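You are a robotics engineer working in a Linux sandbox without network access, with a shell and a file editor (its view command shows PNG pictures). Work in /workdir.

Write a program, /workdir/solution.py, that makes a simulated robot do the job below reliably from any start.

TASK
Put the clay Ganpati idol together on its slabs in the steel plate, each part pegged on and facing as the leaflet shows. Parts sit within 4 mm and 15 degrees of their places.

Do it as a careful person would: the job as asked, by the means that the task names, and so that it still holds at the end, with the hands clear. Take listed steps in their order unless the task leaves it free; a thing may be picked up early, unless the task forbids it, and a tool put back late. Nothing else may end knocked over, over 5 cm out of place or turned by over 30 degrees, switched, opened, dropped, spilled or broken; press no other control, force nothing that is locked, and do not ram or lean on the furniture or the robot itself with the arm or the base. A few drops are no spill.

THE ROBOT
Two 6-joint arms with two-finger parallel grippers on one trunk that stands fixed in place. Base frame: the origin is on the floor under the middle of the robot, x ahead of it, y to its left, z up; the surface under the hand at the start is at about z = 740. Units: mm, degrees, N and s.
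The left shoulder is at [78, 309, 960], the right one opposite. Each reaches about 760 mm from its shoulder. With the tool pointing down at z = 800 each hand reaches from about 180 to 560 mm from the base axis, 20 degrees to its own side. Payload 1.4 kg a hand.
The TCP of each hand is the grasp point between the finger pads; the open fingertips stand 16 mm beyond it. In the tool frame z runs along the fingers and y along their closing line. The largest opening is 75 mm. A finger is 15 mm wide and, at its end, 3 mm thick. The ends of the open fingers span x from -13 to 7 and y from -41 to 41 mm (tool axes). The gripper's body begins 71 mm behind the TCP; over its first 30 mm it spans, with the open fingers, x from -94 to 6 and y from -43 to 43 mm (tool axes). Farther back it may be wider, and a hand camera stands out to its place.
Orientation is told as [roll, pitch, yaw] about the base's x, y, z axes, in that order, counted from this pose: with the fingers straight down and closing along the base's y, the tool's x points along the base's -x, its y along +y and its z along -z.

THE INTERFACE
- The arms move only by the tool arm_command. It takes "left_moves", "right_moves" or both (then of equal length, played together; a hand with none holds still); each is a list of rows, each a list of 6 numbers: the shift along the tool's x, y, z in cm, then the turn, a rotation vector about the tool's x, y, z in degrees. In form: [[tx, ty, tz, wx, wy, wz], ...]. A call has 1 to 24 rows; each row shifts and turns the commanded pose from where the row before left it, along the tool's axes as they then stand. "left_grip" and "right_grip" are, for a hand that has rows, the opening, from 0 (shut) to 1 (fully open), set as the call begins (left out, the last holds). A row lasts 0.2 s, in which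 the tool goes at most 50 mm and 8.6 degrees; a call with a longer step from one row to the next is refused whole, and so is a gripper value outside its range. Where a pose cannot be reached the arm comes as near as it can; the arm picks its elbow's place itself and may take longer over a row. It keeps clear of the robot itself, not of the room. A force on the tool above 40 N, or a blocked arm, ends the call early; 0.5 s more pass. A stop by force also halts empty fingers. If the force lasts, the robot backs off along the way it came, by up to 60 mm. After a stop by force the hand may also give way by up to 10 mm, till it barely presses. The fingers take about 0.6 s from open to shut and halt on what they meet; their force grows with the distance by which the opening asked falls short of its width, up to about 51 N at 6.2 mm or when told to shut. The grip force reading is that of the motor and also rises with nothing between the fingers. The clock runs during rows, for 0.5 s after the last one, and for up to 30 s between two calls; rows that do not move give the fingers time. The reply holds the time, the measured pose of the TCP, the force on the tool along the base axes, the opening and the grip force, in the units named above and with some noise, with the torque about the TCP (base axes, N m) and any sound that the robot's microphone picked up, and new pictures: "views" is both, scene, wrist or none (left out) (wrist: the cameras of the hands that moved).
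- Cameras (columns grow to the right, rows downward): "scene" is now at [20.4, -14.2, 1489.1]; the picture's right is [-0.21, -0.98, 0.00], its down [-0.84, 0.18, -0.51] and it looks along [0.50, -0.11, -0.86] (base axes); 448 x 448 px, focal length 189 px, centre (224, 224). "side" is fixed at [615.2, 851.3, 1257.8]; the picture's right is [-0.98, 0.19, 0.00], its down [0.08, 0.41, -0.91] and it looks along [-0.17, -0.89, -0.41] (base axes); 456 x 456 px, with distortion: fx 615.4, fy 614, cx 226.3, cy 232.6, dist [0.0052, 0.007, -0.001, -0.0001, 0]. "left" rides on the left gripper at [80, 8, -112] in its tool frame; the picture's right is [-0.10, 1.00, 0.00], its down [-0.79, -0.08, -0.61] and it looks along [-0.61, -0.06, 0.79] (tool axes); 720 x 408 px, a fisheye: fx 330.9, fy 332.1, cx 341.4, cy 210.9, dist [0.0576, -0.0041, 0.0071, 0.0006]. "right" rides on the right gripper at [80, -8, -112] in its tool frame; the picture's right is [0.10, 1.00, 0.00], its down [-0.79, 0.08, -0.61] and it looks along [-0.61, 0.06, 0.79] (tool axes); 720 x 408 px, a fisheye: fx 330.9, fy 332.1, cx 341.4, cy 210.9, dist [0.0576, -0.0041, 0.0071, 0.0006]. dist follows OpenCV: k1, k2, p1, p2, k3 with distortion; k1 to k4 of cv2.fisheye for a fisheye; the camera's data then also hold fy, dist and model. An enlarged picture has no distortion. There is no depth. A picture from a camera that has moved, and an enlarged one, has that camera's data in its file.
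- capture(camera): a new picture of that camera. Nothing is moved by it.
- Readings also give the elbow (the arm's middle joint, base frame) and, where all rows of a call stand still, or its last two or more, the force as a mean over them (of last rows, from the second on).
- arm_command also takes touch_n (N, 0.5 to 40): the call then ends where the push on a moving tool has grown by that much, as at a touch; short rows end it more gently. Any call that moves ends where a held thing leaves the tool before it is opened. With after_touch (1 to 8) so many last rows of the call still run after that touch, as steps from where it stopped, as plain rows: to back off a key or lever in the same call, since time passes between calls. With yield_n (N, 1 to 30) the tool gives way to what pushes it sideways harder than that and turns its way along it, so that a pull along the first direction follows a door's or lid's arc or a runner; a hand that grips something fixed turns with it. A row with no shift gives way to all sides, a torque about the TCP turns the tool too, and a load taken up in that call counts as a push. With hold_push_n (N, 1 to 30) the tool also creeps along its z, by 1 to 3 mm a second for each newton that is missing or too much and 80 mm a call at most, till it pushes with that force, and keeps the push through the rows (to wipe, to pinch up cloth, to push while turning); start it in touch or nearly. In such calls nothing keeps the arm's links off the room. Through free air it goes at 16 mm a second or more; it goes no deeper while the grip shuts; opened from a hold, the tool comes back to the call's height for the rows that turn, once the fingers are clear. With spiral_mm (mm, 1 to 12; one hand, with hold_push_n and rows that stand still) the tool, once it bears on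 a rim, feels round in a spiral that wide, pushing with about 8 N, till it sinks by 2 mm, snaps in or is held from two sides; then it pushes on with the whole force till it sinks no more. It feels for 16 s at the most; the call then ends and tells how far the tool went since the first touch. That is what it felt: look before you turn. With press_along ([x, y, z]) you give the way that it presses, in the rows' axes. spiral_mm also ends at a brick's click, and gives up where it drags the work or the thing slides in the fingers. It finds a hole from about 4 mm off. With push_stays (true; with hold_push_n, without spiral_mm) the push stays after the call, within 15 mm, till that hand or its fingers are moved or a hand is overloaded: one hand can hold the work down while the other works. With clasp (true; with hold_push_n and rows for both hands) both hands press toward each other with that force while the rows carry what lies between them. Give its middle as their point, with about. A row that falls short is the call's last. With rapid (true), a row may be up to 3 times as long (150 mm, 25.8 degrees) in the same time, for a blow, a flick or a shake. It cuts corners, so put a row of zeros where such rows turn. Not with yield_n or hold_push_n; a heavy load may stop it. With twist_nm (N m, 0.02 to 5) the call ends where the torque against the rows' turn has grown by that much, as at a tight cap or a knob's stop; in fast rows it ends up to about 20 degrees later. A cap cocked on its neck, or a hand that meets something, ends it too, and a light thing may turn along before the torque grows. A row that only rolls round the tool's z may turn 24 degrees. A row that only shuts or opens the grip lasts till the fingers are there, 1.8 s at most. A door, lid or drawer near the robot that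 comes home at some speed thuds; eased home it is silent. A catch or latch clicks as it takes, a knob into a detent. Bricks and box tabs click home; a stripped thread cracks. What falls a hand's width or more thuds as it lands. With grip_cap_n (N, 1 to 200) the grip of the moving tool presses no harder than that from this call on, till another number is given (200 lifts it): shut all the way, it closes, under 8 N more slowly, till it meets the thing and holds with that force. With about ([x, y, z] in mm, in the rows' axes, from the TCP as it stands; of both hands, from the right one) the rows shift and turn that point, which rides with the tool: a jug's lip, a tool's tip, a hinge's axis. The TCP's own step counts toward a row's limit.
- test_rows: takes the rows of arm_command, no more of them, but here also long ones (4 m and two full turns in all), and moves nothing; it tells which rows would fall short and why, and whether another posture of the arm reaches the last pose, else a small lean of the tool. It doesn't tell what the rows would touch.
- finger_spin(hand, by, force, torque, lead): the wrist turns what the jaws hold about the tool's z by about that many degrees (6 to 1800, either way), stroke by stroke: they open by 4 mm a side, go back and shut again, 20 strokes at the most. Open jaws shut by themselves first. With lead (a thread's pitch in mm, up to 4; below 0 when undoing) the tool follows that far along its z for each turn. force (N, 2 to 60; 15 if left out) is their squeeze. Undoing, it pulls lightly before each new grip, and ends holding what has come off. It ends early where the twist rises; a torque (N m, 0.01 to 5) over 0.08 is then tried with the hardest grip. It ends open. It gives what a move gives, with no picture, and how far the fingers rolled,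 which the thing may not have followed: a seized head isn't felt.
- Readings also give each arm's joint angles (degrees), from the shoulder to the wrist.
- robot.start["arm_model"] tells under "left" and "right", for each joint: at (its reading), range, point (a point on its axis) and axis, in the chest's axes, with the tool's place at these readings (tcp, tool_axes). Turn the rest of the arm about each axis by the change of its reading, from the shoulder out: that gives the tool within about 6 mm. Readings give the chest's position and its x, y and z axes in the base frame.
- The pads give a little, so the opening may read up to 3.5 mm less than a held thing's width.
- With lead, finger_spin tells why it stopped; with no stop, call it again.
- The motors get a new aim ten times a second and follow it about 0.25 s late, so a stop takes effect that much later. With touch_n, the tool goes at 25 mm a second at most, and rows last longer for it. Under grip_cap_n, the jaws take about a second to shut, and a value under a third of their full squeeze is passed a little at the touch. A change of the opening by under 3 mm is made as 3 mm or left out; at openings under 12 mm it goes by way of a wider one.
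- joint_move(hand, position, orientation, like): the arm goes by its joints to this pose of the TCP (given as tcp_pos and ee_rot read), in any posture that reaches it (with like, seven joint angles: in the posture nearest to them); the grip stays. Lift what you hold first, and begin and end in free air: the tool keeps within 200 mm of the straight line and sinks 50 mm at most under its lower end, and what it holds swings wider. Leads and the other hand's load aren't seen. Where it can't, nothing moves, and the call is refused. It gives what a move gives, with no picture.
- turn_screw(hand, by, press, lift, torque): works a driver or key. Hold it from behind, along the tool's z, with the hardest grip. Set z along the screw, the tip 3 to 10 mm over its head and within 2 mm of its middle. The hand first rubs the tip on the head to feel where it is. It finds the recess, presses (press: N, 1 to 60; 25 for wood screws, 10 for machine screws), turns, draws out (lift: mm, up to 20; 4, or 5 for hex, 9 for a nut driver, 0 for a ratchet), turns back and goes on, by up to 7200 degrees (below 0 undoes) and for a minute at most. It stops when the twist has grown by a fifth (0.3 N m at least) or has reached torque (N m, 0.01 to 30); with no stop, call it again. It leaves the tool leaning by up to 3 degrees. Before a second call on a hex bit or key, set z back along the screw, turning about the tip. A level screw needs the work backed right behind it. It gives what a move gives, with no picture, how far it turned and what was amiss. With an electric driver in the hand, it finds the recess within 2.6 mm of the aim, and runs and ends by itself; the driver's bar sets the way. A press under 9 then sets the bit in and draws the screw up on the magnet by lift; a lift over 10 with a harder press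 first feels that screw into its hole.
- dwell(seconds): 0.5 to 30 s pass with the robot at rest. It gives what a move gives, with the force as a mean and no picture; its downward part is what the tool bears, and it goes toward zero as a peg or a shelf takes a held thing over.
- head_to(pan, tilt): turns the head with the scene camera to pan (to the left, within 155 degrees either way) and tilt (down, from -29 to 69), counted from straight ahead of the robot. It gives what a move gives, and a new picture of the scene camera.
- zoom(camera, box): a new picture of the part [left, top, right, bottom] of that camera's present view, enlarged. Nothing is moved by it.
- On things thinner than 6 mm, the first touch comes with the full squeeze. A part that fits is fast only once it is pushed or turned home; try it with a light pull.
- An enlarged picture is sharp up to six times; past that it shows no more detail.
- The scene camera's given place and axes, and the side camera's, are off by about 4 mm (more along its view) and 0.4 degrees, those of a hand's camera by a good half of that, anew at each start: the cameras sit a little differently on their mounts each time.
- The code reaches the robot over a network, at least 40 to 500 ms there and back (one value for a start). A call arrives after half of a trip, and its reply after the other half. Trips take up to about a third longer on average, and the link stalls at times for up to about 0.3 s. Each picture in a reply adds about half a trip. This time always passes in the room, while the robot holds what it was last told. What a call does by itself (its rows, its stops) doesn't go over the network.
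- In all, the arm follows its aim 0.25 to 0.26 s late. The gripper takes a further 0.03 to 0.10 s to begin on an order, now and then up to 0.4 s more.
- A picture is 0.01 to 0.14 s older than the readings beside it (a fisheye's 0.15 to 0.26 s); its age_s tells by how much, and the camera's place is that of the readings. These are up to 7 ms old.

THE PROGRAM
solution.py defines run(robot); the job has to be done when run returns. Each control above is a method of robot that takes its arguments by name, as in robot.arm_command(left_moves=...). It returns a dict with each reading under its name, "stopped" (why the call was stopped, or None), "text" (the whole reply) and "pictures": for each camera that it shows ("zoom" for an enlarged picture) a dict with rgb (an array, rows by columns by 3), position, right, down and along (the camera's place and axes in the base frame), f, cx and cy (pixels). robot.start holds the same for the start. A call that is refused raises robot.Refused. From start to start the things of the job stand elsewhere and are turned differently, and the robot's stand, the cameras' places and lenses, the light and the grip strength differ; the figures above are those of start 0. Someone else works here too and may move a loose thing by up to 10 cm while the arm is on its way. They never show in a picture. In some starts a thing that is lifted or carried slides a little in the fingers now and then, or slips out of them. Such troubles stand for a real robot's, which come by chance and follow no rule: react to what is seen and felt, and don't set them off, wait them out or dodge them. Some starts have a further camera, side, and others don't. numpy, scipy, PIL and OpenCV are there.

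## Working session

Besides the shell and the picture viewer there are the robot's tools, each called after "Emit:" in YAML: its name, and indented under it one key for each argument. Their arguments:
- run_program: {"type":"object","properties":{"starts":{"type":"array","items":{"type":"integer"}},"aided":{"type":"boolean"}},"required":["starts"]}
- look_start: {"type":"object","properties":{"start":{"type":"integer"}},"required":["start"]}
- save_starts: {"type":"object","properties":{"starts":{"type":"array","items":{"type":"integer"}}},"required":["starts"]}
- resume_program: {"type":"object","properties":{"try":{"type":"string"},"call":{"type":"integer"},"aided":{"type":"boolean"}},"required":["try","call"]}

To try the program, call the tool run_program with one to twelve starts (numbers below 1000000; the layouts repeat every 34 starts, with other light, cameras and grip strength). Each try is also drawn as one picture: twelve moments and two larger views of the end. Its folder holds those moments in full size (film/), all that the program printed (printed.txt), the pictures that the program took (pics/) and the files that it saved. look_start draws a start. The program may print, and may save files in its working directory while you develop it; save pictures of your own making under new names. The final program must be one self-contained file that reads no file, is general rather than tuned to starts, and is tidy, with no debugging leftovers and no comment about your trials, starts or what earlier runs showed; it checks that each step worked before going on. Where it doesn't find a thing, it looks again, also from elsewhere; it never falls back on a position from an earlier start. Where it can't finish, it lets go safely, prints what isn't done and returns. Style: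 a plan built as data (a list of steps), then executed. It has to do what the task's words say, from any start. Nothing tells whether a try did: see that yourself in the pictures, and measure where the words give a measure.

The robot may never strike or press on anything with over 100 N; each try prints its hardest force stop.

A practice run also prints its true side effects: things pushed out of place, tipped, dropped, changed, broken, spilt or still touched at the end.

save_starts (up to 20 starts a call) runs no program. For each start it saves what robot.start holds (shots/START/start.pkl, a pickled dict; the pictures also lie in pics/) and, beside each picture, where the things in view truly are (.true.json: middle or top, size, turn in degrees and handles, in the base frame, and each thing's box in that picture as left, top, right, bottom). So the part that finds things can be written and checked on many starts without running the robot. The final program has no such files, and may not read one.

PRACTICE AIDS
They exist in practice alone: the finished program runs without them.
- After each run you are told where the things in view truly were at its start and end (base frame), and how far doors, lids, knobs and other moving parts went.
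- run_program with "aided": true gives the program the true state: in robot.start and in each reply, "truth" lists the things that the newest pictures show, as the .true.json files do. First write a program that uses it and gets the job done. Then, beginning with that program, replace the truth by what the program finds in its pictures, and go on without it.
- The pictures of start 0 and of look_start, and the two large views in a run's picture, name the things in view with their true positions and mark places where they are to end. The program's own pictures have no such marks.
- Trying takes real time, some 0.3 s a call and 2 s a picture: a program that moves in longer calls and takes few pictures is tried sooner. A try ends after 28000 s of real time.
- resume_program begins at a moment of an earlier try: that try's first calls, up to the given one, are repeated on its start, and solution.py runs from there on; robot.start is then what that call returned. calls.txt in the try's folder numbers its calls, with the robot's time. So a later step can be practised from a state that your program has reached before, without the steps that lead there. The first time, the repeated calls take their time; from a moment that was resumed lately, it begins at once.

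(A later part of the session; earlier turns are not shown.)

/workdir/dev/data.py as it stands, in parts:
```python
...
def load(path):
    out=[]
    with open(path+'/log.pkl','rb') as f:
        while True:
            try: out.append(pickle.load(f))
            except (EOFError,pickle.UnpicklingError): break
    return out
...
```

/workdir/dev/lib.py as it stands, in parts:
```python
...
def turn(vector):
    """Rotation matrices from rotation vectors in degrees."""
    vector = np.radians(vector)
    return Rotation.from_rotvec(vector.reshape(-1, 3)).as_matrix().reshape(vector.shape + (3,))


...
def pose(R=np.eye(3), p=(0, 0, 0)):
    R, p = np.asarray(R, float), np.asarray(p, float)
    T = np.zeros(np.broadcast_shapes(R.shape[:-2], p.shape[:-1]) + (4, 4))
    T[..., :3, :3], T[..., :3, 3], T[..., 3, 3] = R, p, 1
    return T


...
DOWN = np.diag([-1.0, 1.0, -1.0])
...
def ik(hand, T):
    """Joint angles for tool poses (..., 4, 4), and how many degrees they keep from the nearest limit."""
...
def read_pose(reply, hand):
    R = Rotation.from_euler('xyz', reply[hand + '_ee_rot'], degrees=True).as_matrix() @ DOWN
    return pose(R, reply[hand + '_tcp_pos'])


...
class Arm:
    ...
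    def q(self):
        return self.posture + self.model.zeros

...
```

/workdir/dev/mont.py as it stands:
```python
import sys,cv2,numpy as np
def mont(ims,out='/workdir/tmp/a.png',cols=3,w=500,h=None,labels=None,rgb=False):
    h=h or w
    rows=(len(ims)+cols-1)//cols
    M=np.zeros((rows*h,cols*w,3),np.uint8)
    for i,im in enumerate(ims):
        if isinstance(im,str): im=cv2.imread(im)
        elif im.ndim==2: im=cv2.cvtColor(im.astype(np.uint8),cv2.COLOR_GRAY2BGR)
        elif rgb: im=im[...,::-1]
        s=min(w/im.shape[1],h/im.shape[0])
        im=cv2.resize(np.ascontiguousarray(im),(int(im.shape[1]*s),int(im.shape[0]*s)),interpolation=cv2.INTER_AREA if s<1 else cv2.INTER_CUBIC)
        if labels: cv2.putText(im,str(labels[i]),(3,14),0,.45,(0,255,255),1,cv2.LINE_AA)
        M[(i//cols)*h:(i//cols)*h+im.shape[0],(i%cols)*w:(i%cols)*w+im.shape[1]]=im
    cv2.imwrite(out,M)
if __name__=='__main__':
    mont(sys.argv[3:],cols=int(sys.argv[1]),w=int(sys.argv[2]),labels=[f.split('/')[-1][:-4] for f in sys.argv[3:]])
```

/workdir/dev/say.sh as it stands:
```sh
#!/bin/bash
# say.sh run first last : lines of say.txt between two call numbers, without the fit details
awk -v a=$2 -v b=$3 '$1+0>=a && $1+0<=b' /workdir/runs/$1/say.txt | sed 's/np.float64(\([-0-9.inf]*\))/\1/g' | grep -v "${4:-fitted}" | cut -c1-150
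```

```bash
cd /workdir; dev/say.sh 018_start14 800 2500 "fitted\|gripped\|sighted\|direct\|detours" | cut -c1-120 | head -150
```

```text
801 t1080 load 9 0.6 [-0.3 -0.4  0.6] [-0.2  1.   0.1] 16.9
812 t1092 shares 0.69 0.87 [35.9  1.5  1.4]
820 t1101 shares 0.67 0.86 [14.6  0.6  0.6]
832 t1122 lowered 0.58
835 t1123 shares 0.68 0.69 [0.8 0.5 1. ]
845 t1135 shares 0.85 0.88 [0.7 0.7]
845 t1135 STATE chest cpu 130
858 t1150 seen chest True 0.97 [-0.5  0.3  0.4]
858 t1150 PICK chest right 44 1
885 t1189 load 1 0.96 [ 0.1 -0.3  0.3] [-0.2  0.1 -0.2] 42.9
885 t1189 STATE chest cpu 137
885 t1189 onward [(0.5, 'seat')]
897 t1205 load 1 0.96 [ 0.3  0.7 -0.4] [0.1 0.2 0.1] 42.9
908 t1220 shares 0.89 0.93 [37.5  2.5  1.2]
916 t1229 shares 0.92 0.94 [18.7  0.8  0.4]
922 t1240 lowered 12.22
925 t1241 shares 0.84 0.95 [12.9  2.2  0.4]
931 t1248 shares 0.92 0.94 [18.6  1.2  0.5]
948 t1275 lowered -0.5
951 t1276 shares 0.86 0.95 [-0.2  0.4  0.4]
960 t1287 shares 0.94 0.84 [0.5 0.4]
960 t1287 STATE blessing arm cpu 144
974 t1304 seen blessing_arm False 0.93 [-5.6 -1.7 -4.6]
974 t1304 seen ear False 0.45 [30.  10.2 -9.8]
974 t1304 PICK blessing_arm left 20 14
1002 t1352 load 1 0.98 [-0.7 -0.5 -0.3] [-0.3  0.3 -0.2] 19.1
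1002 t1352 STATE blessing arm cpu 159
1002 t1352 onward [(33.2, 'rest'), (9.4, 'rest'), (7.1, 'rest')]
1009 t1360 load 1 0.97 [ 0.2 -0.5  0.4] [ 0.4 -0.1  0.3] 19.1
1018 t1374 put down -0.16
1024 t1383 STATE blessing arm cpu 160
1033 t1392 seen blessing_arm True 0.92 [-0.8  0.  -0.1]
1033 t1392 PICK blessing_arm right 20 14
1072 t1454 load 9 0.71 [-2.3 -0.5 -1.2] [ 2.  -4.1  3.5] 18.9
1072 t1454 STATE blessing arm cpu 168
1072 t1454 onward [(35.4, 'rest'), (11.4, 'rest'), (9.1, 'rest')]
1078 t1461 load 1 0.83 [-1.3 -0.4  0. ] [ 1.9 -3.  -0.4] 18.9
1087 t1476 put down 1.22
1093 t1485 STATE blessing arm cpu 171
1105 t1501 seen blessing_arm True 0.91 [-1.  -2.6  0.7]
1105 t1501 PICK blessing_arm right 20 14
1142 t1561 load 1 0.85 [-3.5 -0.4 -1.6] [ 1.2 -1.4  3.6] 18.9
1142 t1561 STATE blessing arm cpu 180
1142 t1561 onward [(37.3, 'rest'), (13.4, 'rest'), (11.0, 'rest')]
1146 t1566 load 1 0.87 [-0.1 -0.3  0.1] [ 0.2 -0.1  0.1] 18.9
1154 t1579 put down 1.97
1161 t1589 STATE blessing arm cpu 183
1173 t1606 seen blessing_arm True 0.92 [ 0.2 -2.3 -0. ]
1173 t1606 PICK blessing_arm right 20 14
1212 t1668 load 9 0.76 [-4.3 -0.8 -2.7] [ 0.5 -8.   6. ] 19.4
1212 t1668 STATE blessing arm cpu 192
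1212 t1668 onward [(39.4, 'rest'), (15.6, 'rest'), (13.1, 'rest')]
1216 t1673 load 1 0.86 [-0.3 -0.3  1. ] [ 0.7 -0.1  0.5] 19.4
1224 t1686 put down 0.86
1231 t1696 STATE blessing arm cpu 195
1244 t1714 seen blessing_arm True 0.93 [-1.4 -3.6  0.3]
1244 t1714 PICK blessing_arm right 20 14
1287 t1780 load 9 0.69 [-3.1 -1.2 -0.6] [ 1.2 -3.7  6.3] 19.1
1287 t1780 STATE blessing arm cpu 204
1287 t1780 onward [(41.4, 'rest'), (17.4, 'rest'), (15.1, 'rest')]
1291 t1785 load 1 0.77 [-0.4 -0.5 -0.2] [ 1.  -1.4 -0.3] 19.1
1300 t1800 put down 1.18
1306 t1810 STATE blessing arm cpu 207
1318 t1826 seen blessing_arm True 0.94 [-1.3 -1.5  0.4]
1318 t1826 PICK blessing_arm right 20 13
1360 t1894 load 1 0.77 [-3.  -1.1 -0.7] [ 2.4 -4.5  3.2] 18.9
1360 t1894 STATE blessing arm cpu 217
1360 t1894 onward [(43.4, 'rest'), (19.4, 'rest'), (17.1, 'rest')]
1364 t1899 load 1 0.87 [ 0.4  0.1 -0.1] [ 1.  -0.5 -0.2] 18.9
1373 t1913 put down 1.65
1379 t1922 STATE blessing arm cpu 219
1391 t1939 seen blessing_arm True 0.94 [-0.6 -1.8  0.2]
1391 t1939 PICK blessing_arm right 20 14
1430 t2003 load 3 0.96 [-0.4  0.7 -1.2] [  5.7 -10.3  -3. ] 18.7
1430 t2003 STATE blessing arm cpu 229
1430 t2003 onward [(45.4, 'rest'), (21.6, 'rest'), (19.2, 'rest')]
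1435 t2009 load 1 0.92 [-0.3  0.2 -0.1] [ 0.2  0.  -0.1] 18.7
1443 t2022 put down 1.73
1450 t2032 STATE blessing arm cpu 231
1465 t2051 seen blessing_arm True 0.86 [-0.4 -3.8  0.9]
1465 t2051 PICK blessing_arm right 20 14
1501 t2109 load 9 0.63 [-4.7 -1.3 -2.8] [-1.  -9.2  7. ] 19.1
1501 t2109 STATE blessing arm cpu 241
1501 t2109 onward [(47.4, 'rest'), (23.7, 'rest'), (21.1, 'rest')]
1506 t2115 load 1 0.91 [-0.8 -0.8  0.9] [-0.6  0.4  3.3] 19.1
1515 t2130 put down 0.81
1521 t2139 STATE blessing arm cpu 243
1536 t2158 seen blessing_arm True 0.95 [-1.8 -3.1  0.6]
1536 t2158 PICK blessing_arm right 20 14
1574 t2220 load 9 0.85 [-4.  -0.8 -1.1] [ 2.7 -7.5  4.3] 19.1
1574 t2220 STATE blessing arm cpu 251
1574 t2220 onward [(49.4, 'rest'), (25.6, 'rest'), (23.1, 'rest')]
1578 t2225 load 1 0.82 [ 0.2 -0.2  0.5] [ 0.4 -0.4  0. ] 19.1
1587 t2240 put down 0.53
1593 t2249 STATE blessing arm cpu 255
1609 t2272 seen blessing_arm True 0.92 [-2.6 -3.1  0.2]
1609 t2272 PICK blessing_arm right 20 14
1650 t2336 load 1 0.77 [ 0.   1.  -1.1] [ 5.4 -9.8 -3.9] 18.7
1650 t2336 STATE blessing arm cpu 266
1650 t2336 onward [(51.4, 'rest'), (27.6, 'rest'), (25.2, 'rest')]
1654 t2342 load 1 0.87 [0.2 0.2 0.5] [ 0.6 -0.8 -0.5] 18.7
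1661 t2353 put down 2.04
1667 t2362 STATE blessing arm cpu 269
1679 t2379 seen blessing_arm True 0.95 [-1.7 -2.8  0.3]
1679 t2379 PICK blessing_arm right 20 13
1713 t2433 load 9 0.55 [-4.4 -0.9 -0.1] [ 4.6 -0.7  2.9] 19.1
1713 t2433 STATE blessing arm cpu 278
1713 t2433 onward [(53.3, 'rest'), (29.4, 'rest'), (27.1, 'rest')]
1721 t2446 load 9 0.56 [-0.2 -0.4 -0.6] [0.4 0.  1.2] 18.9
1730 t2460 put down 0.66
1736 t2469 STATE blessing arm cpu 281
1745 t2477 seen blessing_arm True 0.95 [ 1.8 -4.6  0.9]
1745 t2477 PICK blessing_arm right 20 14
1771 t2517 load 9 0.83 [-1.6  0.4 -1.6] [ 3.9 -8.2 -0.7] 18.7
1771 t2517 STATE blessing arm cpu 290
1771 t2517 onward [(55.4, 'rest'), (31.6, 'rest'), (29.1, 'rest')]
1779 t2530 load 1 0.88 [-0.5 -0.3  0.9] [ 0.4 -0.7 -0.3] 18.7
1787 t2542 put down 0.87
1793 t2551 STATE blessing arm cpu 293
1806 t2570 seen blessing_arm True 0.89 [-2.  -2.8  0.6]
1806 t2570 PICK blessing_arm right 20 14
1843 t2628 load 9 0.73 [-5.  -1.2 -2.9] [ 0.8 -8.1  5.6] 18.9
1843 t2628 STATE blessing arm cpu 302
1843 t2628 onward [(57.4, 'rest'), (33.6, 'rest'), (31.1, 'rest')]
1848 t2634 load 1 0.77 [-0.3  0.1  0.9] [0.7 0.  0.5] 18.9
1856 t2647 put down 1.07
1863 t2658 STATE blessing arm cpu 305
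1876 t2675 seen blessing_arm True 0.88 [-1.9 -2.8  1.1]
1876 t2675 PICK blessing_arm right 20 14
1916 t2737 load 1 0.94 [-0.7 -0.4 -0.3] [ 1.  -2.   3.1] 18.9
1916 t2737 STATE open-handed arm cpu 313
1916 t2737 onward [(59.3, 'rest'), (35.4, 'rest'), (33.1, 'rest')]
1920 t2742 load 1 0.93 [ 0.3 -0.2 -0.2] [0.1 0.2 0.1] 18.9
1929 t2757 put down 1.66
1936 t2768 STATE open-handed arm cpu 316
1949 t2781 seen modak False 1.0 [-1.9 -1.5  5.5]
1949 t2781 seen open_arm False 0.98 [-1.5 -1.4  2.7]
1949 t2781 PICK open_arm right 20 14
1971 t2820 load 9 0.17 [ 6.5 -0.8  6.4] [-3.   2.3  2. ] 18.9
1971 t2820 STATE open-handed arm cpu 325
1971 t2820 onward [(3.6, 'seat')]
1977 t2827 load 9 0.24 [3.5 0.7 7.9] [-5.8  0.7 -4.6] 18.5
1989 t2840 shares 0.12 0.89 [30.6  5.6  2.1]
1996 t2849 shares 0.22 0.92 [22.   5.1  5.6]
2000 t2856 TROUBLE open-handed arm it does not lie in the fingers as it did
2002 t2858 STATE open-handed arm cpu 327
2002 t2858 onward [(5.1, 'seat')]
2012 t2869 load 9 0.63 [-3.6  3.  -0.3] [ 2.3 -0.2 -8.2] 18.3
2012 t2869 TROUBLE open-handed arm it has slid in the fingers
2014 t2871 STATE open-handed arm cpu 328
```

```bash
cd /workdir; python dev/show.py 018_start14 1072 1142 1212 1287 1430 1501 1713 1916 1971 1977 1989 1996 2012; dev/say.sh 018_start14 1033 1072 "fitted"; dev/say.sh 018_start14 1949 1971 "fitted"; dev/say.sh 018_start14 2014 2500 "fitted\|gripped\|sighted\|direct\|detours\|STATE" | cut -c1-100 | head -70
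```

```text
1033 t1392 seen blessing_arm True 0.92 [-0.8  0.  -0.1]
1033 t1392 direct [(10.0, 'left'), (4.7, 'right')]
1033 t1392 PICK blessing_arm right 20 14
1045 t1416 sighted 0.99 [3.1 2.7 1.7] [ 0.6 -0.5  0.3]
1052 t1427 sighted 0.95 [-0.2  0.6 -0. ] [-0.   0.2  0.3]
1059 t1435 sighted 0.84 [-0.1 -0.2 -0. ] [-0.   0.2 -0. ]
1066 t1446 gripped 20.0 18.9 16.5 [-1.4  1.5 -0.7]
1072 t1454 load 9 0.71 [-2.3 -0.5 -1.2] [ 2.  -4.1  3.5] 18.9
1072 t1454 STATE blessing arm cpu 168
1072 t1454 onward [(35.4, 'rest'), (11.4, 'rest'), (9.1, 'rest')]
1949 t2781 seen modak False 1.0 [-1.9 -1.5  5.5]
1949 t2781 seen open_arm False 0.98 [-1.5 -1.4  2.7]
1949 t2781 direct [(5.0, 'right')]
1949 t2781 PICK open_arm right 20 14
1954 t2797 sighted 0.97 [ 1.5  0.8 -0.4] [0.3 0.  0.2]
1959 t2803 sighted 0.95 [-0.2  0.3  0.2] [-0.   0.1  0. ]
1965 t2812 gripped 20.2 18.7 16.5 [-1.   3.7  0.9]
1971 t2820 load 9 0.17 [ 6.5 -0.8  6.4] [-3.   2.3  2. ] 18.9
1971 t2820 STATE open-handed arm cpu 325
1971 t2820 onward [(3.6, 'seat')]
2014 t2871 onward [(33.4, 'rest'), (7.1, 'rest')]
2022 t2882 load 1 0.84 [-1.7 -0.3  1.9] [2.9 1.  0.1] 18.3
2027 t2890 put down 9.44
2043 t2910 seen open_arm True 0.93 [5.  1.4 0.8]
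2043 t2910 PICK open_arm right 20 14
2065 t2948 load 1 0.91 [-2.8  0.6 -0.1] [-0.1 -2.4 -3. ] 18.7
2065 t2948 onward [(35.3, 'rest'), (9.9, 'rest')]
2071 t2954 load 1 0.93 [ 0.4 -0.1  0.5] [ 0.2  0.3 -0.3] 18.7
2080 t2969 put down 1.03
2096 t2988 seen open_arm True 0.95 [2.4 1.6 1.1]
2096 t2988 PICK open_arm right 20 15
2122 t3029 load 1 0.91 [-0.7  0.8  0.5] [ 0.7 -2.1 -4.2] 18.7
2122 t3029 onward [(37.3, 'rest'), (11.9, 'rest')]
2127 t3034 load 1 0.91 [ 0.1  0.2 -0. ] [ 0.1  0.2 -0.3] 18.7
2136 t3049 put down 1.46
2151 t3068 seen open_arm True 0.97 [1.7 1.1 1.5]
2151 t3068 PICK open_arm right 20 15
2174 t3105 load 1 0.92 [-1.3  1.5  0. ] [ 1.4 -1.6 -6.9] 18.7
2174 t3105 onward [(39.4, 'rest'), (13.9, 'rest')]
2178 t3108 load 1 0.93 [ 0.2 -0.   0.3] [0.1 0.  0.1] 18.5
2186 t3121 put down 1.71
2202 t3140 seen open_arm True 0.94 [ 1.3 -0.1  1.5]
2202 t3140 PICK open_arm right 20 15
2228 t3181 load 1 0.91 [-1.3  0.9 -0.1] [ 0.6 -0.3 -3.7] 18.7
2228 t3181 onward [(5.6, 'seat')]
2234 t3190 load 1 0.79 [-0.7  0.6 -0.2] [ 0.3  0.9 -2.3] 18.7
2245 t3202 shares 0.81 0.95 [36.6  3.3  3.2]
2257 t3215 shares 0.86 0.85 [15.6  2.9  0.7]
2267 t3233 lowered 10.73
2270 t3234 shares 0.84 0.84 [10.4  9.1  3.5]
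2283 t3248 shares 0.77 0.8 [21.9  4.3  0.7]
2296 t3270 lowered 10.32
2299 t3270 shares 0.81 0.92 [10.5 12.7  4.9]
2310 t3283 shares 0.8 0.9 [18.5  5.5  0.9]
2322 t3303 lowered -1.4
2325 t3304 shares 0.78 0.85 [ 1.1 10.9  8.7]
2341 t3326 shares 0.82 0.93 [18.1  6.2  2.4]
2351 t3346 lowered -0.61
2354 t3346 shares 0.76 0.92 [ 0.  11.1  2.8]
2369 t3365 shares 0.8 0.91 [18.3  5.2  1.2]
2380 t3388 lowered 12.01
2384 t3390 shares 0.88 0.9 [10.8 27.3  7.8]
2395 t3404 shares 0.78 0.9 [19.   6.3  1.5]
2411 t3434 lowered 4.0
2414 t3435 shares 0.87 0.94 [ 3.8 31.4  9.7]
2420 t3448 TROUBLE open-handed arm it does not go onto its peg
2438 t3467 AUDIT right bolster 0.93 [0.7 0.8]; left bolster 0.92 [0.3 6.1]; belly 0.92 [0.4 0.3]; ri
2438 t3467 onward [(41.6, 'rest'), (16.1, 'rest')]
2446 t3480 load 1 0.86 [-0.1 -0.2  0.4] [ 0.9  0.7 -0.1] 18.5
2453 t3495 put down -1.79
2455 t3501 CAP
2455 t3501 END cpu 379
```

View /workdir/tmp/a.png

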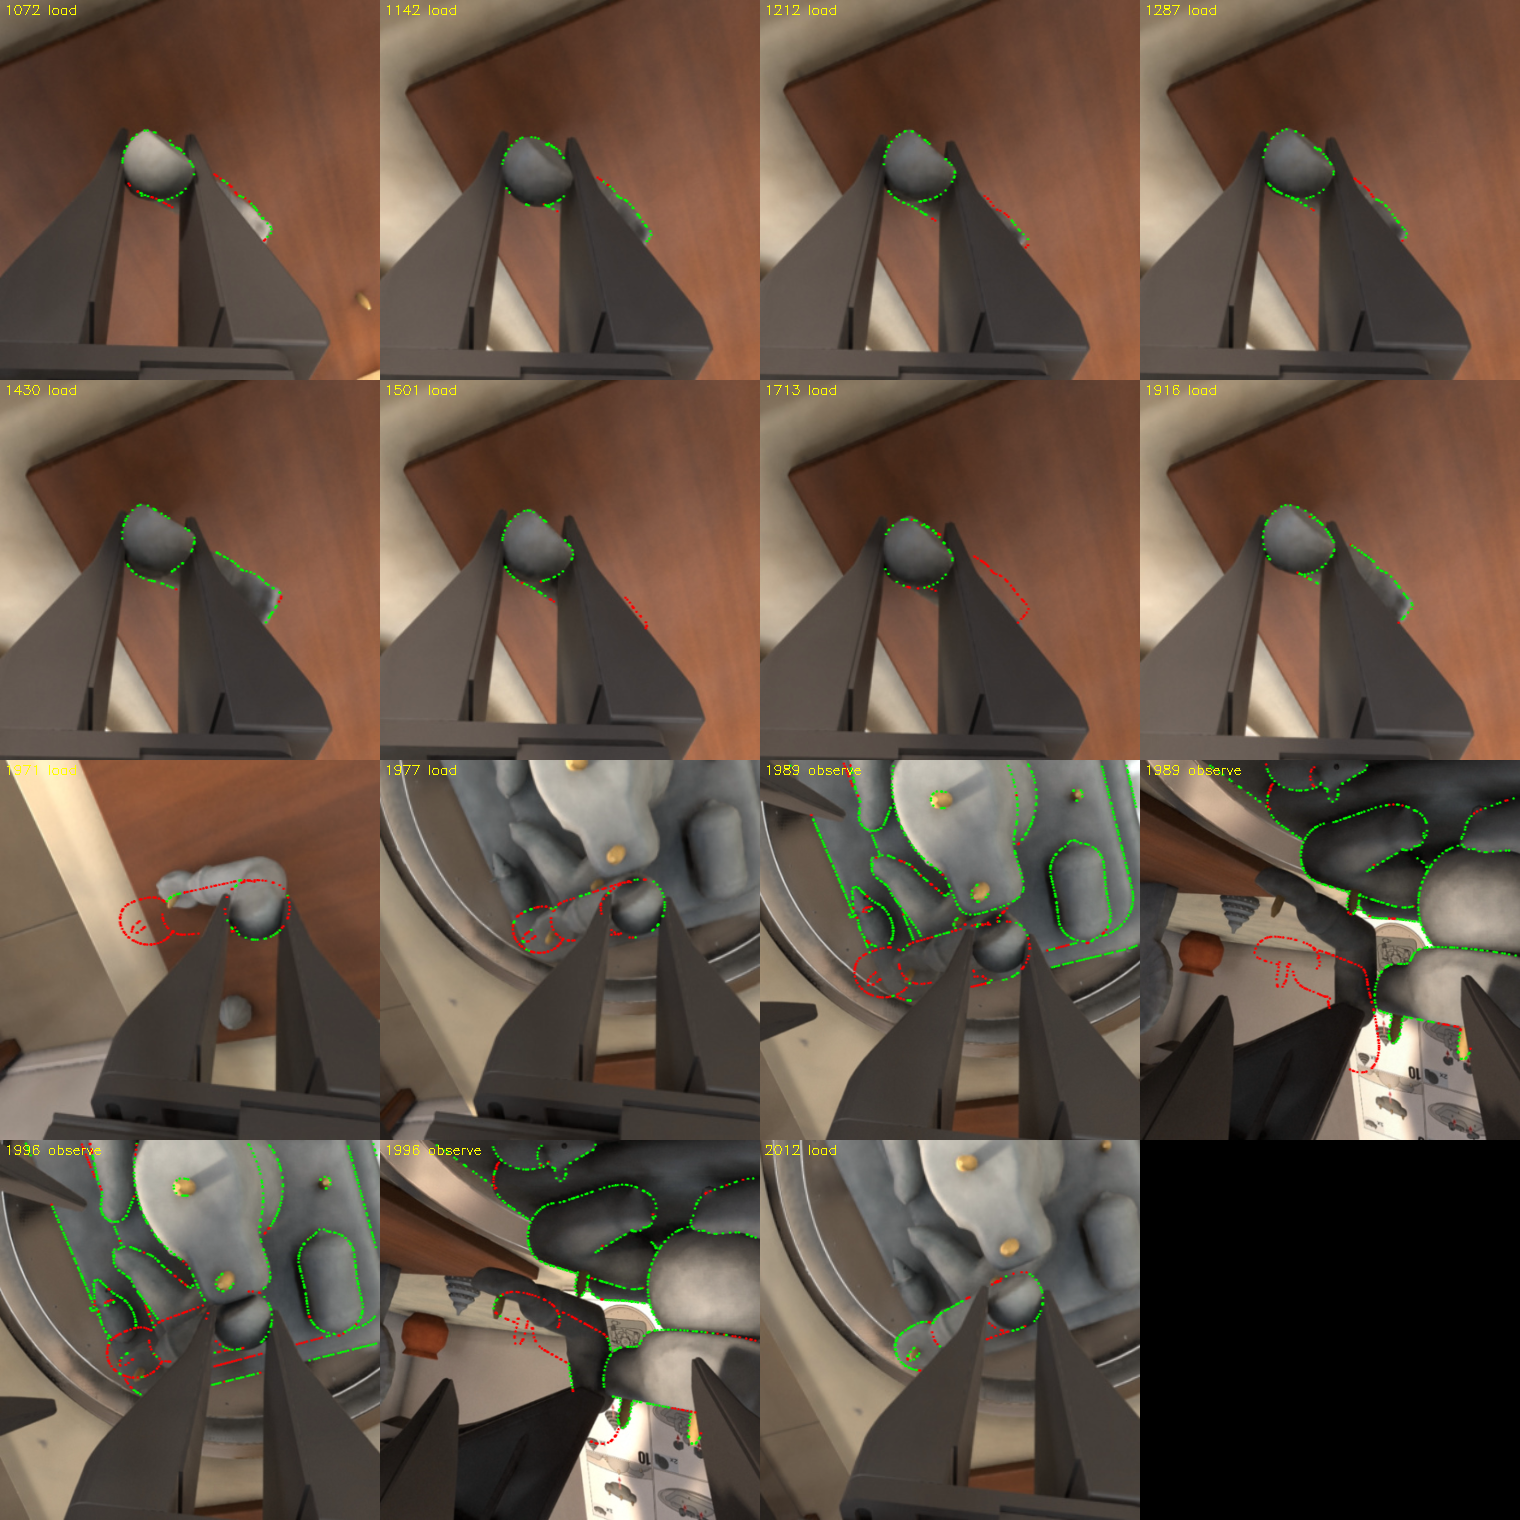

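```bash
cd /workdir; python dev/show.py 018_start14 2245 2257 2270 2283 2299 2325; python dev/show.py 018_start14 c 2245 2300; dev/say.sh 018_start14 2234 2300 xxx | grep fitted | cut -c1-200
```

```text
2246 15.7 2.7350070000633844 0.0 [ 0.6 -0.2 -0.2]
2247 7.4 2.819482701115749 -2.3 [ 0.1  0.5 -0.3]
2248 4.3 2.265065278775269 0.6 [ 0.1 -0.5  0.3]
2249 -0.9 2.644902007911353 -0.2 [-0.8 -0.3  0.6]
2250 -1.1 2.429906428983434 -0.4 [-0.1  0.1 -0.5]
2251 -1.1 2.446739950294464 -0.4 [-0.2 -0.1 -0.5]
2252 -1.2 2.632450883232886 -0.5 [-0.5  0.  -1. ]
2253 -1.7 3.7475521847406656 -1.0 [ 0.7  0.5 -0.6]
2254 -1.7 3.341001501931678 -1.0 [ 0.1 -0.2 -0.9]
2257 16.7 2.484848765452889 0.0 [ 0.2 -0.2 -0.5]
2258 11.8 4.888910529331696 -2.7 [-0.5 -0.2  0.1]
2259 15.6 4.11945729586282 1.1 [-0.1  0.3 -0.8]
2260 12.5 2.923494675599894 0.2 [ 1.7  0.4 -1. ]
2261 12.0 2.8791592852464687 -0.4 [ 1.3 -0.4  0.4]
2262 12.0 3.156233396627933 -0.3 [ 0.1 -1.2  0.2]
2263 12.0 3.156233396627933 -0.3 [ 0.5 -0.6 -0.1]
2264 12.0 2.9621186499205234 -0.3 [ 0.7  0.4 -0.9]
2265 11.8 2.6715728876371645 1.6 [-1.8  0.   0.4]
2266 11.7 2.3219950975343564 3.8 [-0.8 -0.5  1.8]
2270 6.9 8.067363891238731 0.0 [-0.4  0.2 -0.6]
2271 6.0 7.577694109215313 2.1 [-0.8  0.2  0.1]
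2272 2.6 6.063403057310211 1.7 [ 1.1 -0.5 -0.4]
2273 1.8 5.778316155742258 3.4 [ 0.  -0.5  0.5]
2274 -1.0 4.656136025923718 2.5 [ 0.4  0.1 -0.1]
2275 -2.3 3.27080278062957 1.2 [-1.6 -0.2 -1.6]
2276 -2.8 3.281116757475529 0.7 [ 0.2  0.4 -1.3]
2277 -2.8 3.095650406219288 0.6 [ 1.9 -1.2 -0.7]
2278 -2.5 3.2305467313703984 1.0 [-3.   0.2  0. ]
2279 -5.1 4.301228164325308 -1.6 [ 2.4  1.3 -0.9]
2283 22.9 4.199776846970806 0.0 [ 0.4 -0.  -0.7]
2284 21.1 7.177148451827983 0.4 [-1.4  0.8 -1.1]
2285 20.4 6.61568442212918 1.9 [-0.5 -0.8 -1.2]
2286 18.0 5.704141784914854 1.7 [ 0.4  0.4 -0.4]
2287 15.1 5.465220064644047 0.9 [-0.3 -0.3 -1. ]
2288 12.6 3.132897903795548 0.7 [-0.1 -0.5  0.2]
2289 12.6 2.359892772397968 0.7 [ 0.3 -0.8 -0.8]
2290 12.4 2.5477134916233233 0.5 [ 0.5 -0.1 -0.4]
2291 12.3 2.446659365801962 0.4 [-0.3 -0.4 -0.1]
2292 12.3 2.8423554315086443 0.4 [ 1.  -0.7 -1. ]
2293 12.3 2.8423554315086443 0.4 [-0.1 -0.3  0.3]
2294 11.8 2.650306691397292 2.1 [-0.2 -0.2  1.8]
2295 11.3 1.5039724112493802 3.8 [-0.5 -0.5  2.1]
2299 6.9 11.045075867659722 0.0 [-0.3 -0.3 -0.7]
2300 4.5 9.298891280650311 0.6 [ 1.3  0.8 -0.9]
2245 t3202 fitted idol [ 0.1 -0.1 -0.   0.2  0.1 -0.4] cam [ 0.1  0.1 -1.2] ('load', array([ 1.1,  0.7, -0.2, -0.2,  0. ,  0.2]))
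2257 t3215 fitted idol [-0.   0.1 -0.1 -0.4 -0.9  0. ] cam [-0.3 -0.9 -1.2] ('load', array([-0.4, -0.2,  0. ,  0. , -0. ,  0. ]))
2270 t3234 fitted idol [-0.   0.  -0.2 -0.4 -1.1  0. ] cam [-0.6 -2.1 -1.2] ('load', array([-0.1, -1.1, -0.3,  0.1,  0. , -0.2]))
2283 t3248 fitted idol [ 0.1 -0.1  0.2  0.4  0.8 -0.2] cam [-0.2 -1.2 -1.3] ('load', array([ 0. , -0. , -0.1,  0. , -0. ,  0.1]))
2299 t3270 fitted idol [-0.   0.  -0.2 -0.3 -0.9  0.2] cam [-0.9 -2.4 -1.1] ('load', array([ 0.2, -2.1, -0.6, -0. ,  0. , -0.3]))
```

View /workdir/tmp/a.png

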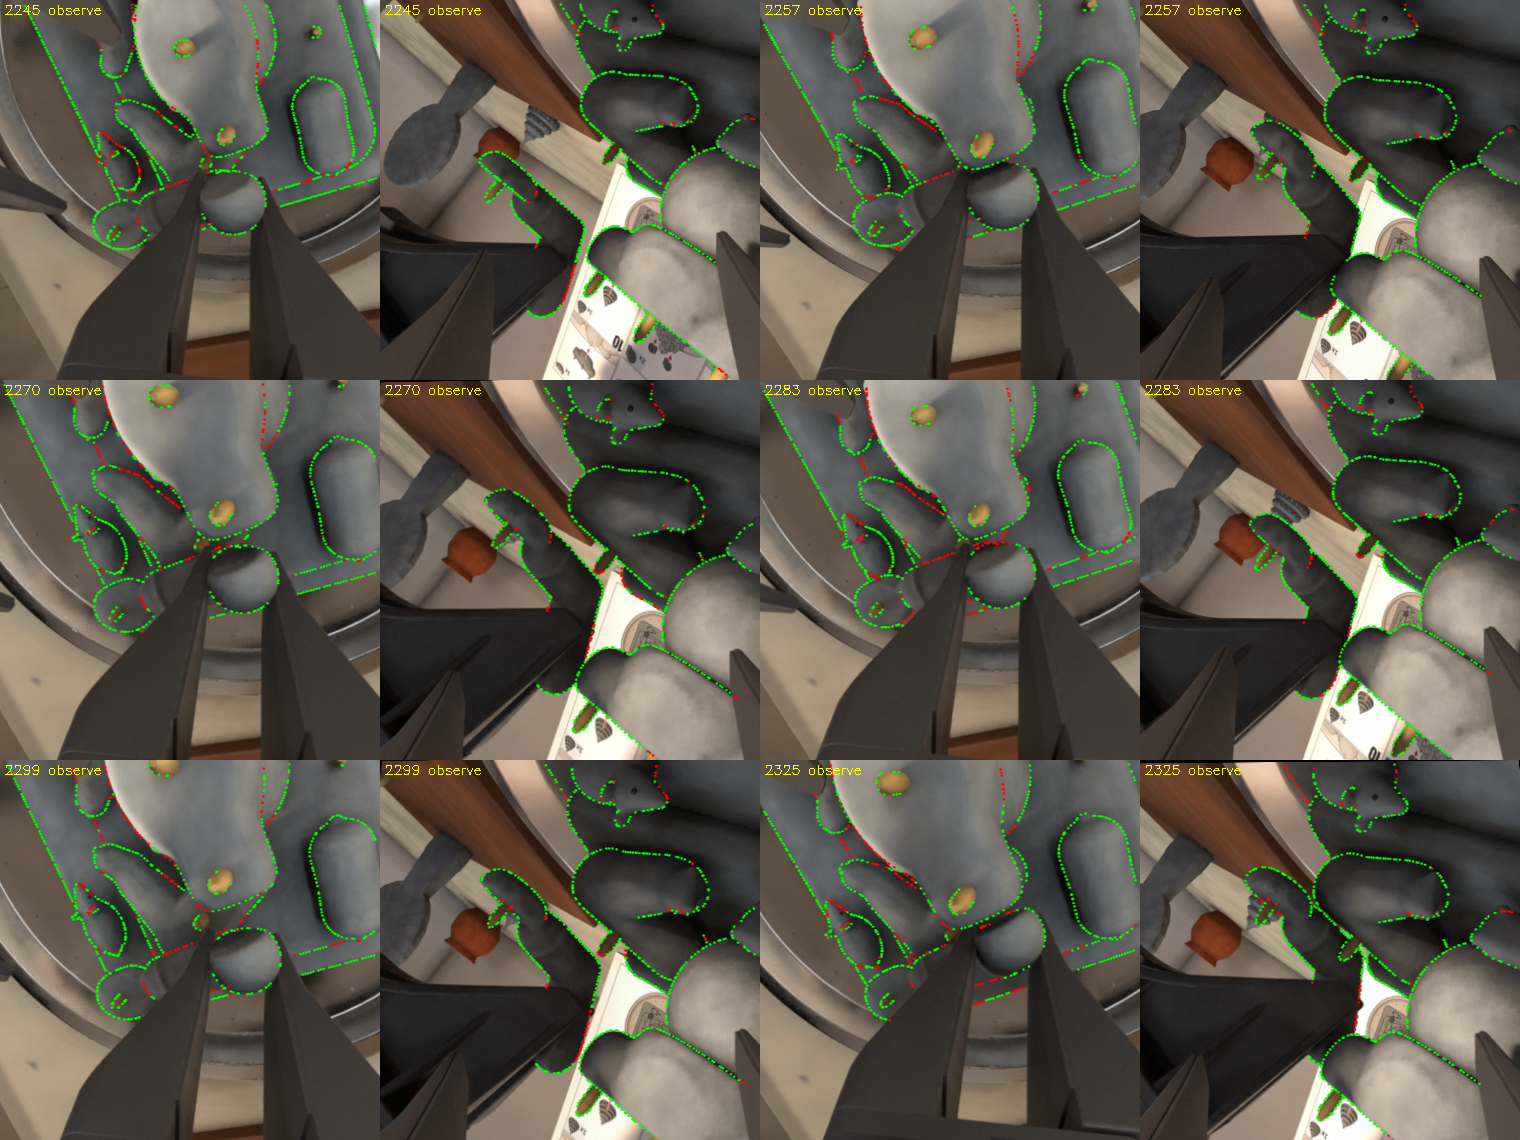

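```bash
cd /workdir; cat tmp/cr.py; cat > tmp/j1.py <<'EOF'
import sys; sys.path.insert(0,'/workdir/dev')
from data import *
np.set_printoptions(precision=2,suppress=True,linewidth=200)
run,h,a,b=sys.argv[1],sys.argv[2],int(sys.argv[3]),int(sys.argv[4]); aim=None
for e in load('/workdir/runs/'+run):
    if e['_n']>b: break
    if e['_name']=='joint_move' and e['_args']['hand']==h:
        aim=pose(Rotation.from_euler('xyz',e['_args']['orientation'],degrees=True).as_matrix()@DOWN,e['_args']['position'])
    if e['_name']=='arm_command' and h+'_moves' in e['_args'] and aim is not None:
        R=e['_args'][h+'_moves']
        for r in R: aim=aim@pose(turn(np.array(r[3:])),10*np.array(r[:3]))
        if e['_n']>=a:
            T=read_pose(e,h); q=ik(h,T)[0]; print(e['_n'],len(R),'q',q.round(1),'lag',ik(h,aim)[0]-q,'d',(aim-T)[:3,3].round(1),e.get('text','')[:0])
EOF
python tmp/j1.py 018_start14 right 2243 2290
```

```text
import sys; sys.path.insert(0,'dev')
from data import *
np.set_printoptions(precision=2,suppress=True,linewidth=200)
def track(L,h):
    aim=None; out=[]
    for e in L:
        if e['_name']=='joint_move' and e['_args']['hand']==h: aim=read_pose({h+'_tcp_pos':e['_args']['position'],h+'_ee_rot':e['_args']['orientation']},h)
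        if e['_name']=='arm_command' and h+'_moves' in e['_args'] and aim is not None:
            for r in e['_args'][h+'_moves']: aim=aim@pose(turn(np.array(r[3:])),10*np.array(r[:3]))
            T=read_pose(e,h); out.append((e['_n'],e['t'],e['_args'][h+'_moves'],ik(h,aim)[0],ik(h,T)[0],T,aim,e))
    return out
if __name__=='__main__':
  L=load('runs/'+sys.argv[1]); O=track(L,sys.argv[2])
  for p,o in zip(O,O[1:]):
    if int(sys.argv[3])<=o[0]<=int(sys.argv[4]): print(o[0],'%.1f'%(o[1]-p[1]),len(o[2]),'daim',o[3]-p[3],'dq',o[4]-p[4],'lag',o[3]-o[4],'dp',np.round((o[5]-p[5])[:3,3],1))
2243 2 q [ -3.6  27.5 102.4  55.7  17.  114.8] lag [ 0.29  0.32 -0.18 -0.06  0.35  0.51] d [ 0.8  2.5 -0.8] 
2246 3 q [ -2.7  27.4 103.   55.2  15.9 117.3] lag [ 0.68 -1.06  0.53 -0.6  -0.78  1.89] d [1.4 1.6 2.9] 
2247 6 q [ -2.8  28.3 103.7  53.5  15.9 117.3] lag [ 0.72 -0.35  0.63 -0.58 -0.73  1.91] d [-0.6  2.  -1.7] 
2248 3 q [ -2.7  28.7 104.   52.8  15.9 117.3] lag [ 0.81 -0.71  1.06 -1.22 -0.86  2.3 ] d [ 0.1  2.1 -1.4] 
2249 4 q [ -2.7  29.  104.8  51.4  15.9 117.3] lag [ 0.98 -0.38  0.73 -0.82 -0.94  2.65] d [-0.1  2.9 -2.2] 
2250 3 q [ -2.7  29.  104.8  51.2  15.9 117.3] lag [ 1.11 -0.94  0.74 -0.7  -1.08  2.98] d [0.5 3.2 0.9] 
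2251 1 q [ -2.7  29.  104.9  51.2  15.9 117.3] lag [ 1.25 -0.98  0.75 -0.69 -1.18  3.34] d [0.6 3.7 0.9] 
2252 1 q [ -2.8  29.  104.8  51.2  15.9 117.3] lag [ 1.42 -1.07  0.83 -0.74 -1.28  3.72] d [0.5 4.4 1. ] 
2253 1 q [ -2.7  29.  104.8  51.2  15.5 117.8] lag [ 1.52 -1.09  0.84 -0.8  -0.94  3.56] d [0.6 5.9 1.6] 
2254 1 q [ -2.7  29.  104.9  51.2  15.5 117.9] lag [ 1.58 -1.11  0.89 -0.87 -0.89  3.75] d [0.7 6.4 1.6] 
2255 2 q [ -2.7  29.  104.9  51.2  15.5 117.9] lag [ 1.58 -1.11  0.89 -0.87 -0.89  3.75] d [0.7 6.4 1.6] 
2258 10 q [ -3.3  29.8 105.   51.2  16.3 116.3] lag [ 0.96 -0.15  0.15 -0.44 -0.35  2.64] d [ 1.6  4.2 -0.6] 
2259 9 q [ -3.2  30.  103.7  51.9  16.1 116.3] lag [ 1.09 -1.14  1.04 -1.31 -0.81  3.17] d [1.8 3.8 1.3] 
2260 7 q [ -3.1  30.  104.5  51.2  16.2 116.7] lag [ 1.13 -1.02  1.07 -1.17 -0.94  3.26] d [0.8 3.6 0.3] 
2261 3 q [ -3.1  29.9 104.8  51.   16.2 116.8] lag [ 1.27 -1.07  0.94 -1.07 -1.05  3.56] d [1.3 4.1 0.9] 
2262 3 q [ -3.1  29.8 105.   50.8  16.2 117.2] lag [ 1.45 -1.    0.8  -0.99 -1.17  3.58] d [1.4 4.9 0.8] 
2263 2 q [ -3.1  29.8 105.   50.8  16.2 117.2] lag [ 1.58 -1.02  0.79 -1.06 -1.27  3.88] d [1.9 5.3 0.8] 
2264 2 q [ -3.1  29.8 105.   50.9  16.1 117.3] lag [ 1.67 -1.08  0.87 -1.18 -1.29  4.12] d [2.  5.8 0.8] 
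2265 6 q [ -2.9  29.8 104.9  51.   15.8 117.4] lag [ 1.64 -0.56  1.24 -1.79 -1.09  4.3 ] d [ 1.2  6.  -3.4] 
2266 6 q [ -2.9  29.9 104.9  50.9  16.  117.7] lag [ 1.76  0.    1.43 -2.21 -1.25  4.33] d [ 0.1  6.4 -7.8] 
2267 8 q [ -4.5  30.8 104.   51.9  16.8 113.8] lag [ 1.44 -0.92  0.96 -1.19 -0.79  3.8 ] d [1.4 5.8 0.1] 
2268 2 q [ -4.5  30.8 104.   51.9  16.8 113.8] lag [ 1.44 -0.92  0.96 -1.19 -0.79  3.8 ] d [1.4 5.8 0.1] 
2271 6 q [ -4.6  30.4 104.6  51.3  17.4 114.1] lag [ 1.71 -1.7   1.46 -1.48 -0.76  4.9 ] d [1.5 7.3 2.7] 
2272 4 q [ -4.3  29.5 105.   51.1  17.3 115.4] lag [ 1.73 -1.41  1.12 -1.11 -1.02  4.59] d [1.2 6.7 2. ] 
2273 4 q [ -4.2  29.4 104.9  51.7  17.3 115.9] lag [ 1.88 -1.75  1.18 -1.13 -1.12  4.71] d [1.4 7.3 3.7] 
2274 3 q [ -4.   28.9 105.   51.7  17.3 116.5] lag [ 1.96 -1.56  1.05 -1.19 -1.28  4.76] d [1.9 7.4 2.8] 
2275 2 q [ -3.8  28.7 105.   51.6  17.3 117.2] lag [ 1.93 -1.43  1.17 -1.2  -1.37  4.51] d [0.8 7.1 1.5] 
2276 2 q [ -3.8  28.6 105.   51.6  17.3 117.2] lag [ 2.1  -1.42  1.23 -1.31 -1.49  4.84] d [0.8 7.8 1. ] 
2277 2 q [ -3.5  28.4 105.1  51.5  16.8 117.5] lag [ 2.02 -1.3   1.17 -1.24 -1.09  4.87] d [0.9 8.3 1.1] 
2278 2 q [ -3.5  28.4 105.2  51.8  16.8 117.5] lag [ 2.07 -1.31  1.09 -1.47 -1.06  5.17] d [2.3 8.5 1.4] 
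2279 3 q [ -3.7  28.4 104.6  51.9  16.9 117.4] lag [ 2.45 -1.3   1.6  -1.84 -1.24  5.55] d [ 0.5 10.5 -0.9] 
2280 2 q [ -3.6  28.5 104.6  52.   16.9 117.5] lag [ 2.3  -1.36  1.61 -1.89 -1.21  5.41] d [ 0.8  9.6 -0.5] 
2281 2 q [ -3.6  28.5 104.6  52.   16.9 117.5] lag [ 2.3  -1.36  1.61 -1.89 -1.21  5.41] d [ 0.8  9.6 -0.5] 
2284 11 q [ -4.2  28.8 104.5  52.2  16.9 115.4] lag [ 1.38 -0.84  1.06 -1.29 -0.39  3.7 ] d [ 1.   6.5 -0.2] 
2285 4 q [ -4.1  28.8 104.7  51.9  17.  115.7] lag [ 1.59 -0.78  1.22 -1.57 -0.56  4.14] d [ 1.   7.3 -1.4] 
2286 6 q [ -4.   29.2 104.7  51.3  17.1 115.9] lag [ 1.75 -0.78  1.47 -1.64 -0.73  4.59] d [-0.2  7.7 -2.7] 
2287 3 q [ -3.9  29.3 105.4  50.6  17.1 116.2] lag [ 1.91 -0.94  1.19 -1.51 -0.8   4.82] d [ 1.3  8.4 -0.8] 
2288 6 q [ -3.5  29.6 105.5  50.2  17.  117.1] lag [ 1.71 -0.72  1.33 -1.59 -0.81  4.51] d [ 0.2  7.2 -2.5] 
2289 4 q [ -3.4  29.6 105.6  50.1  17.1 117.6] lag [ 1.76 -1.15  1.38 -1.63 -0.96  4.4 ] d [ 0.8  7.2 -0.3] 
2290 2 q [ -3.4  29.6 105.5  50.   17.1 117.5] lag [ 1.9  -1.27  1.48 -1.7  -1.04  4.7 ] d [ 0.7  7.7 -0.1] 
```

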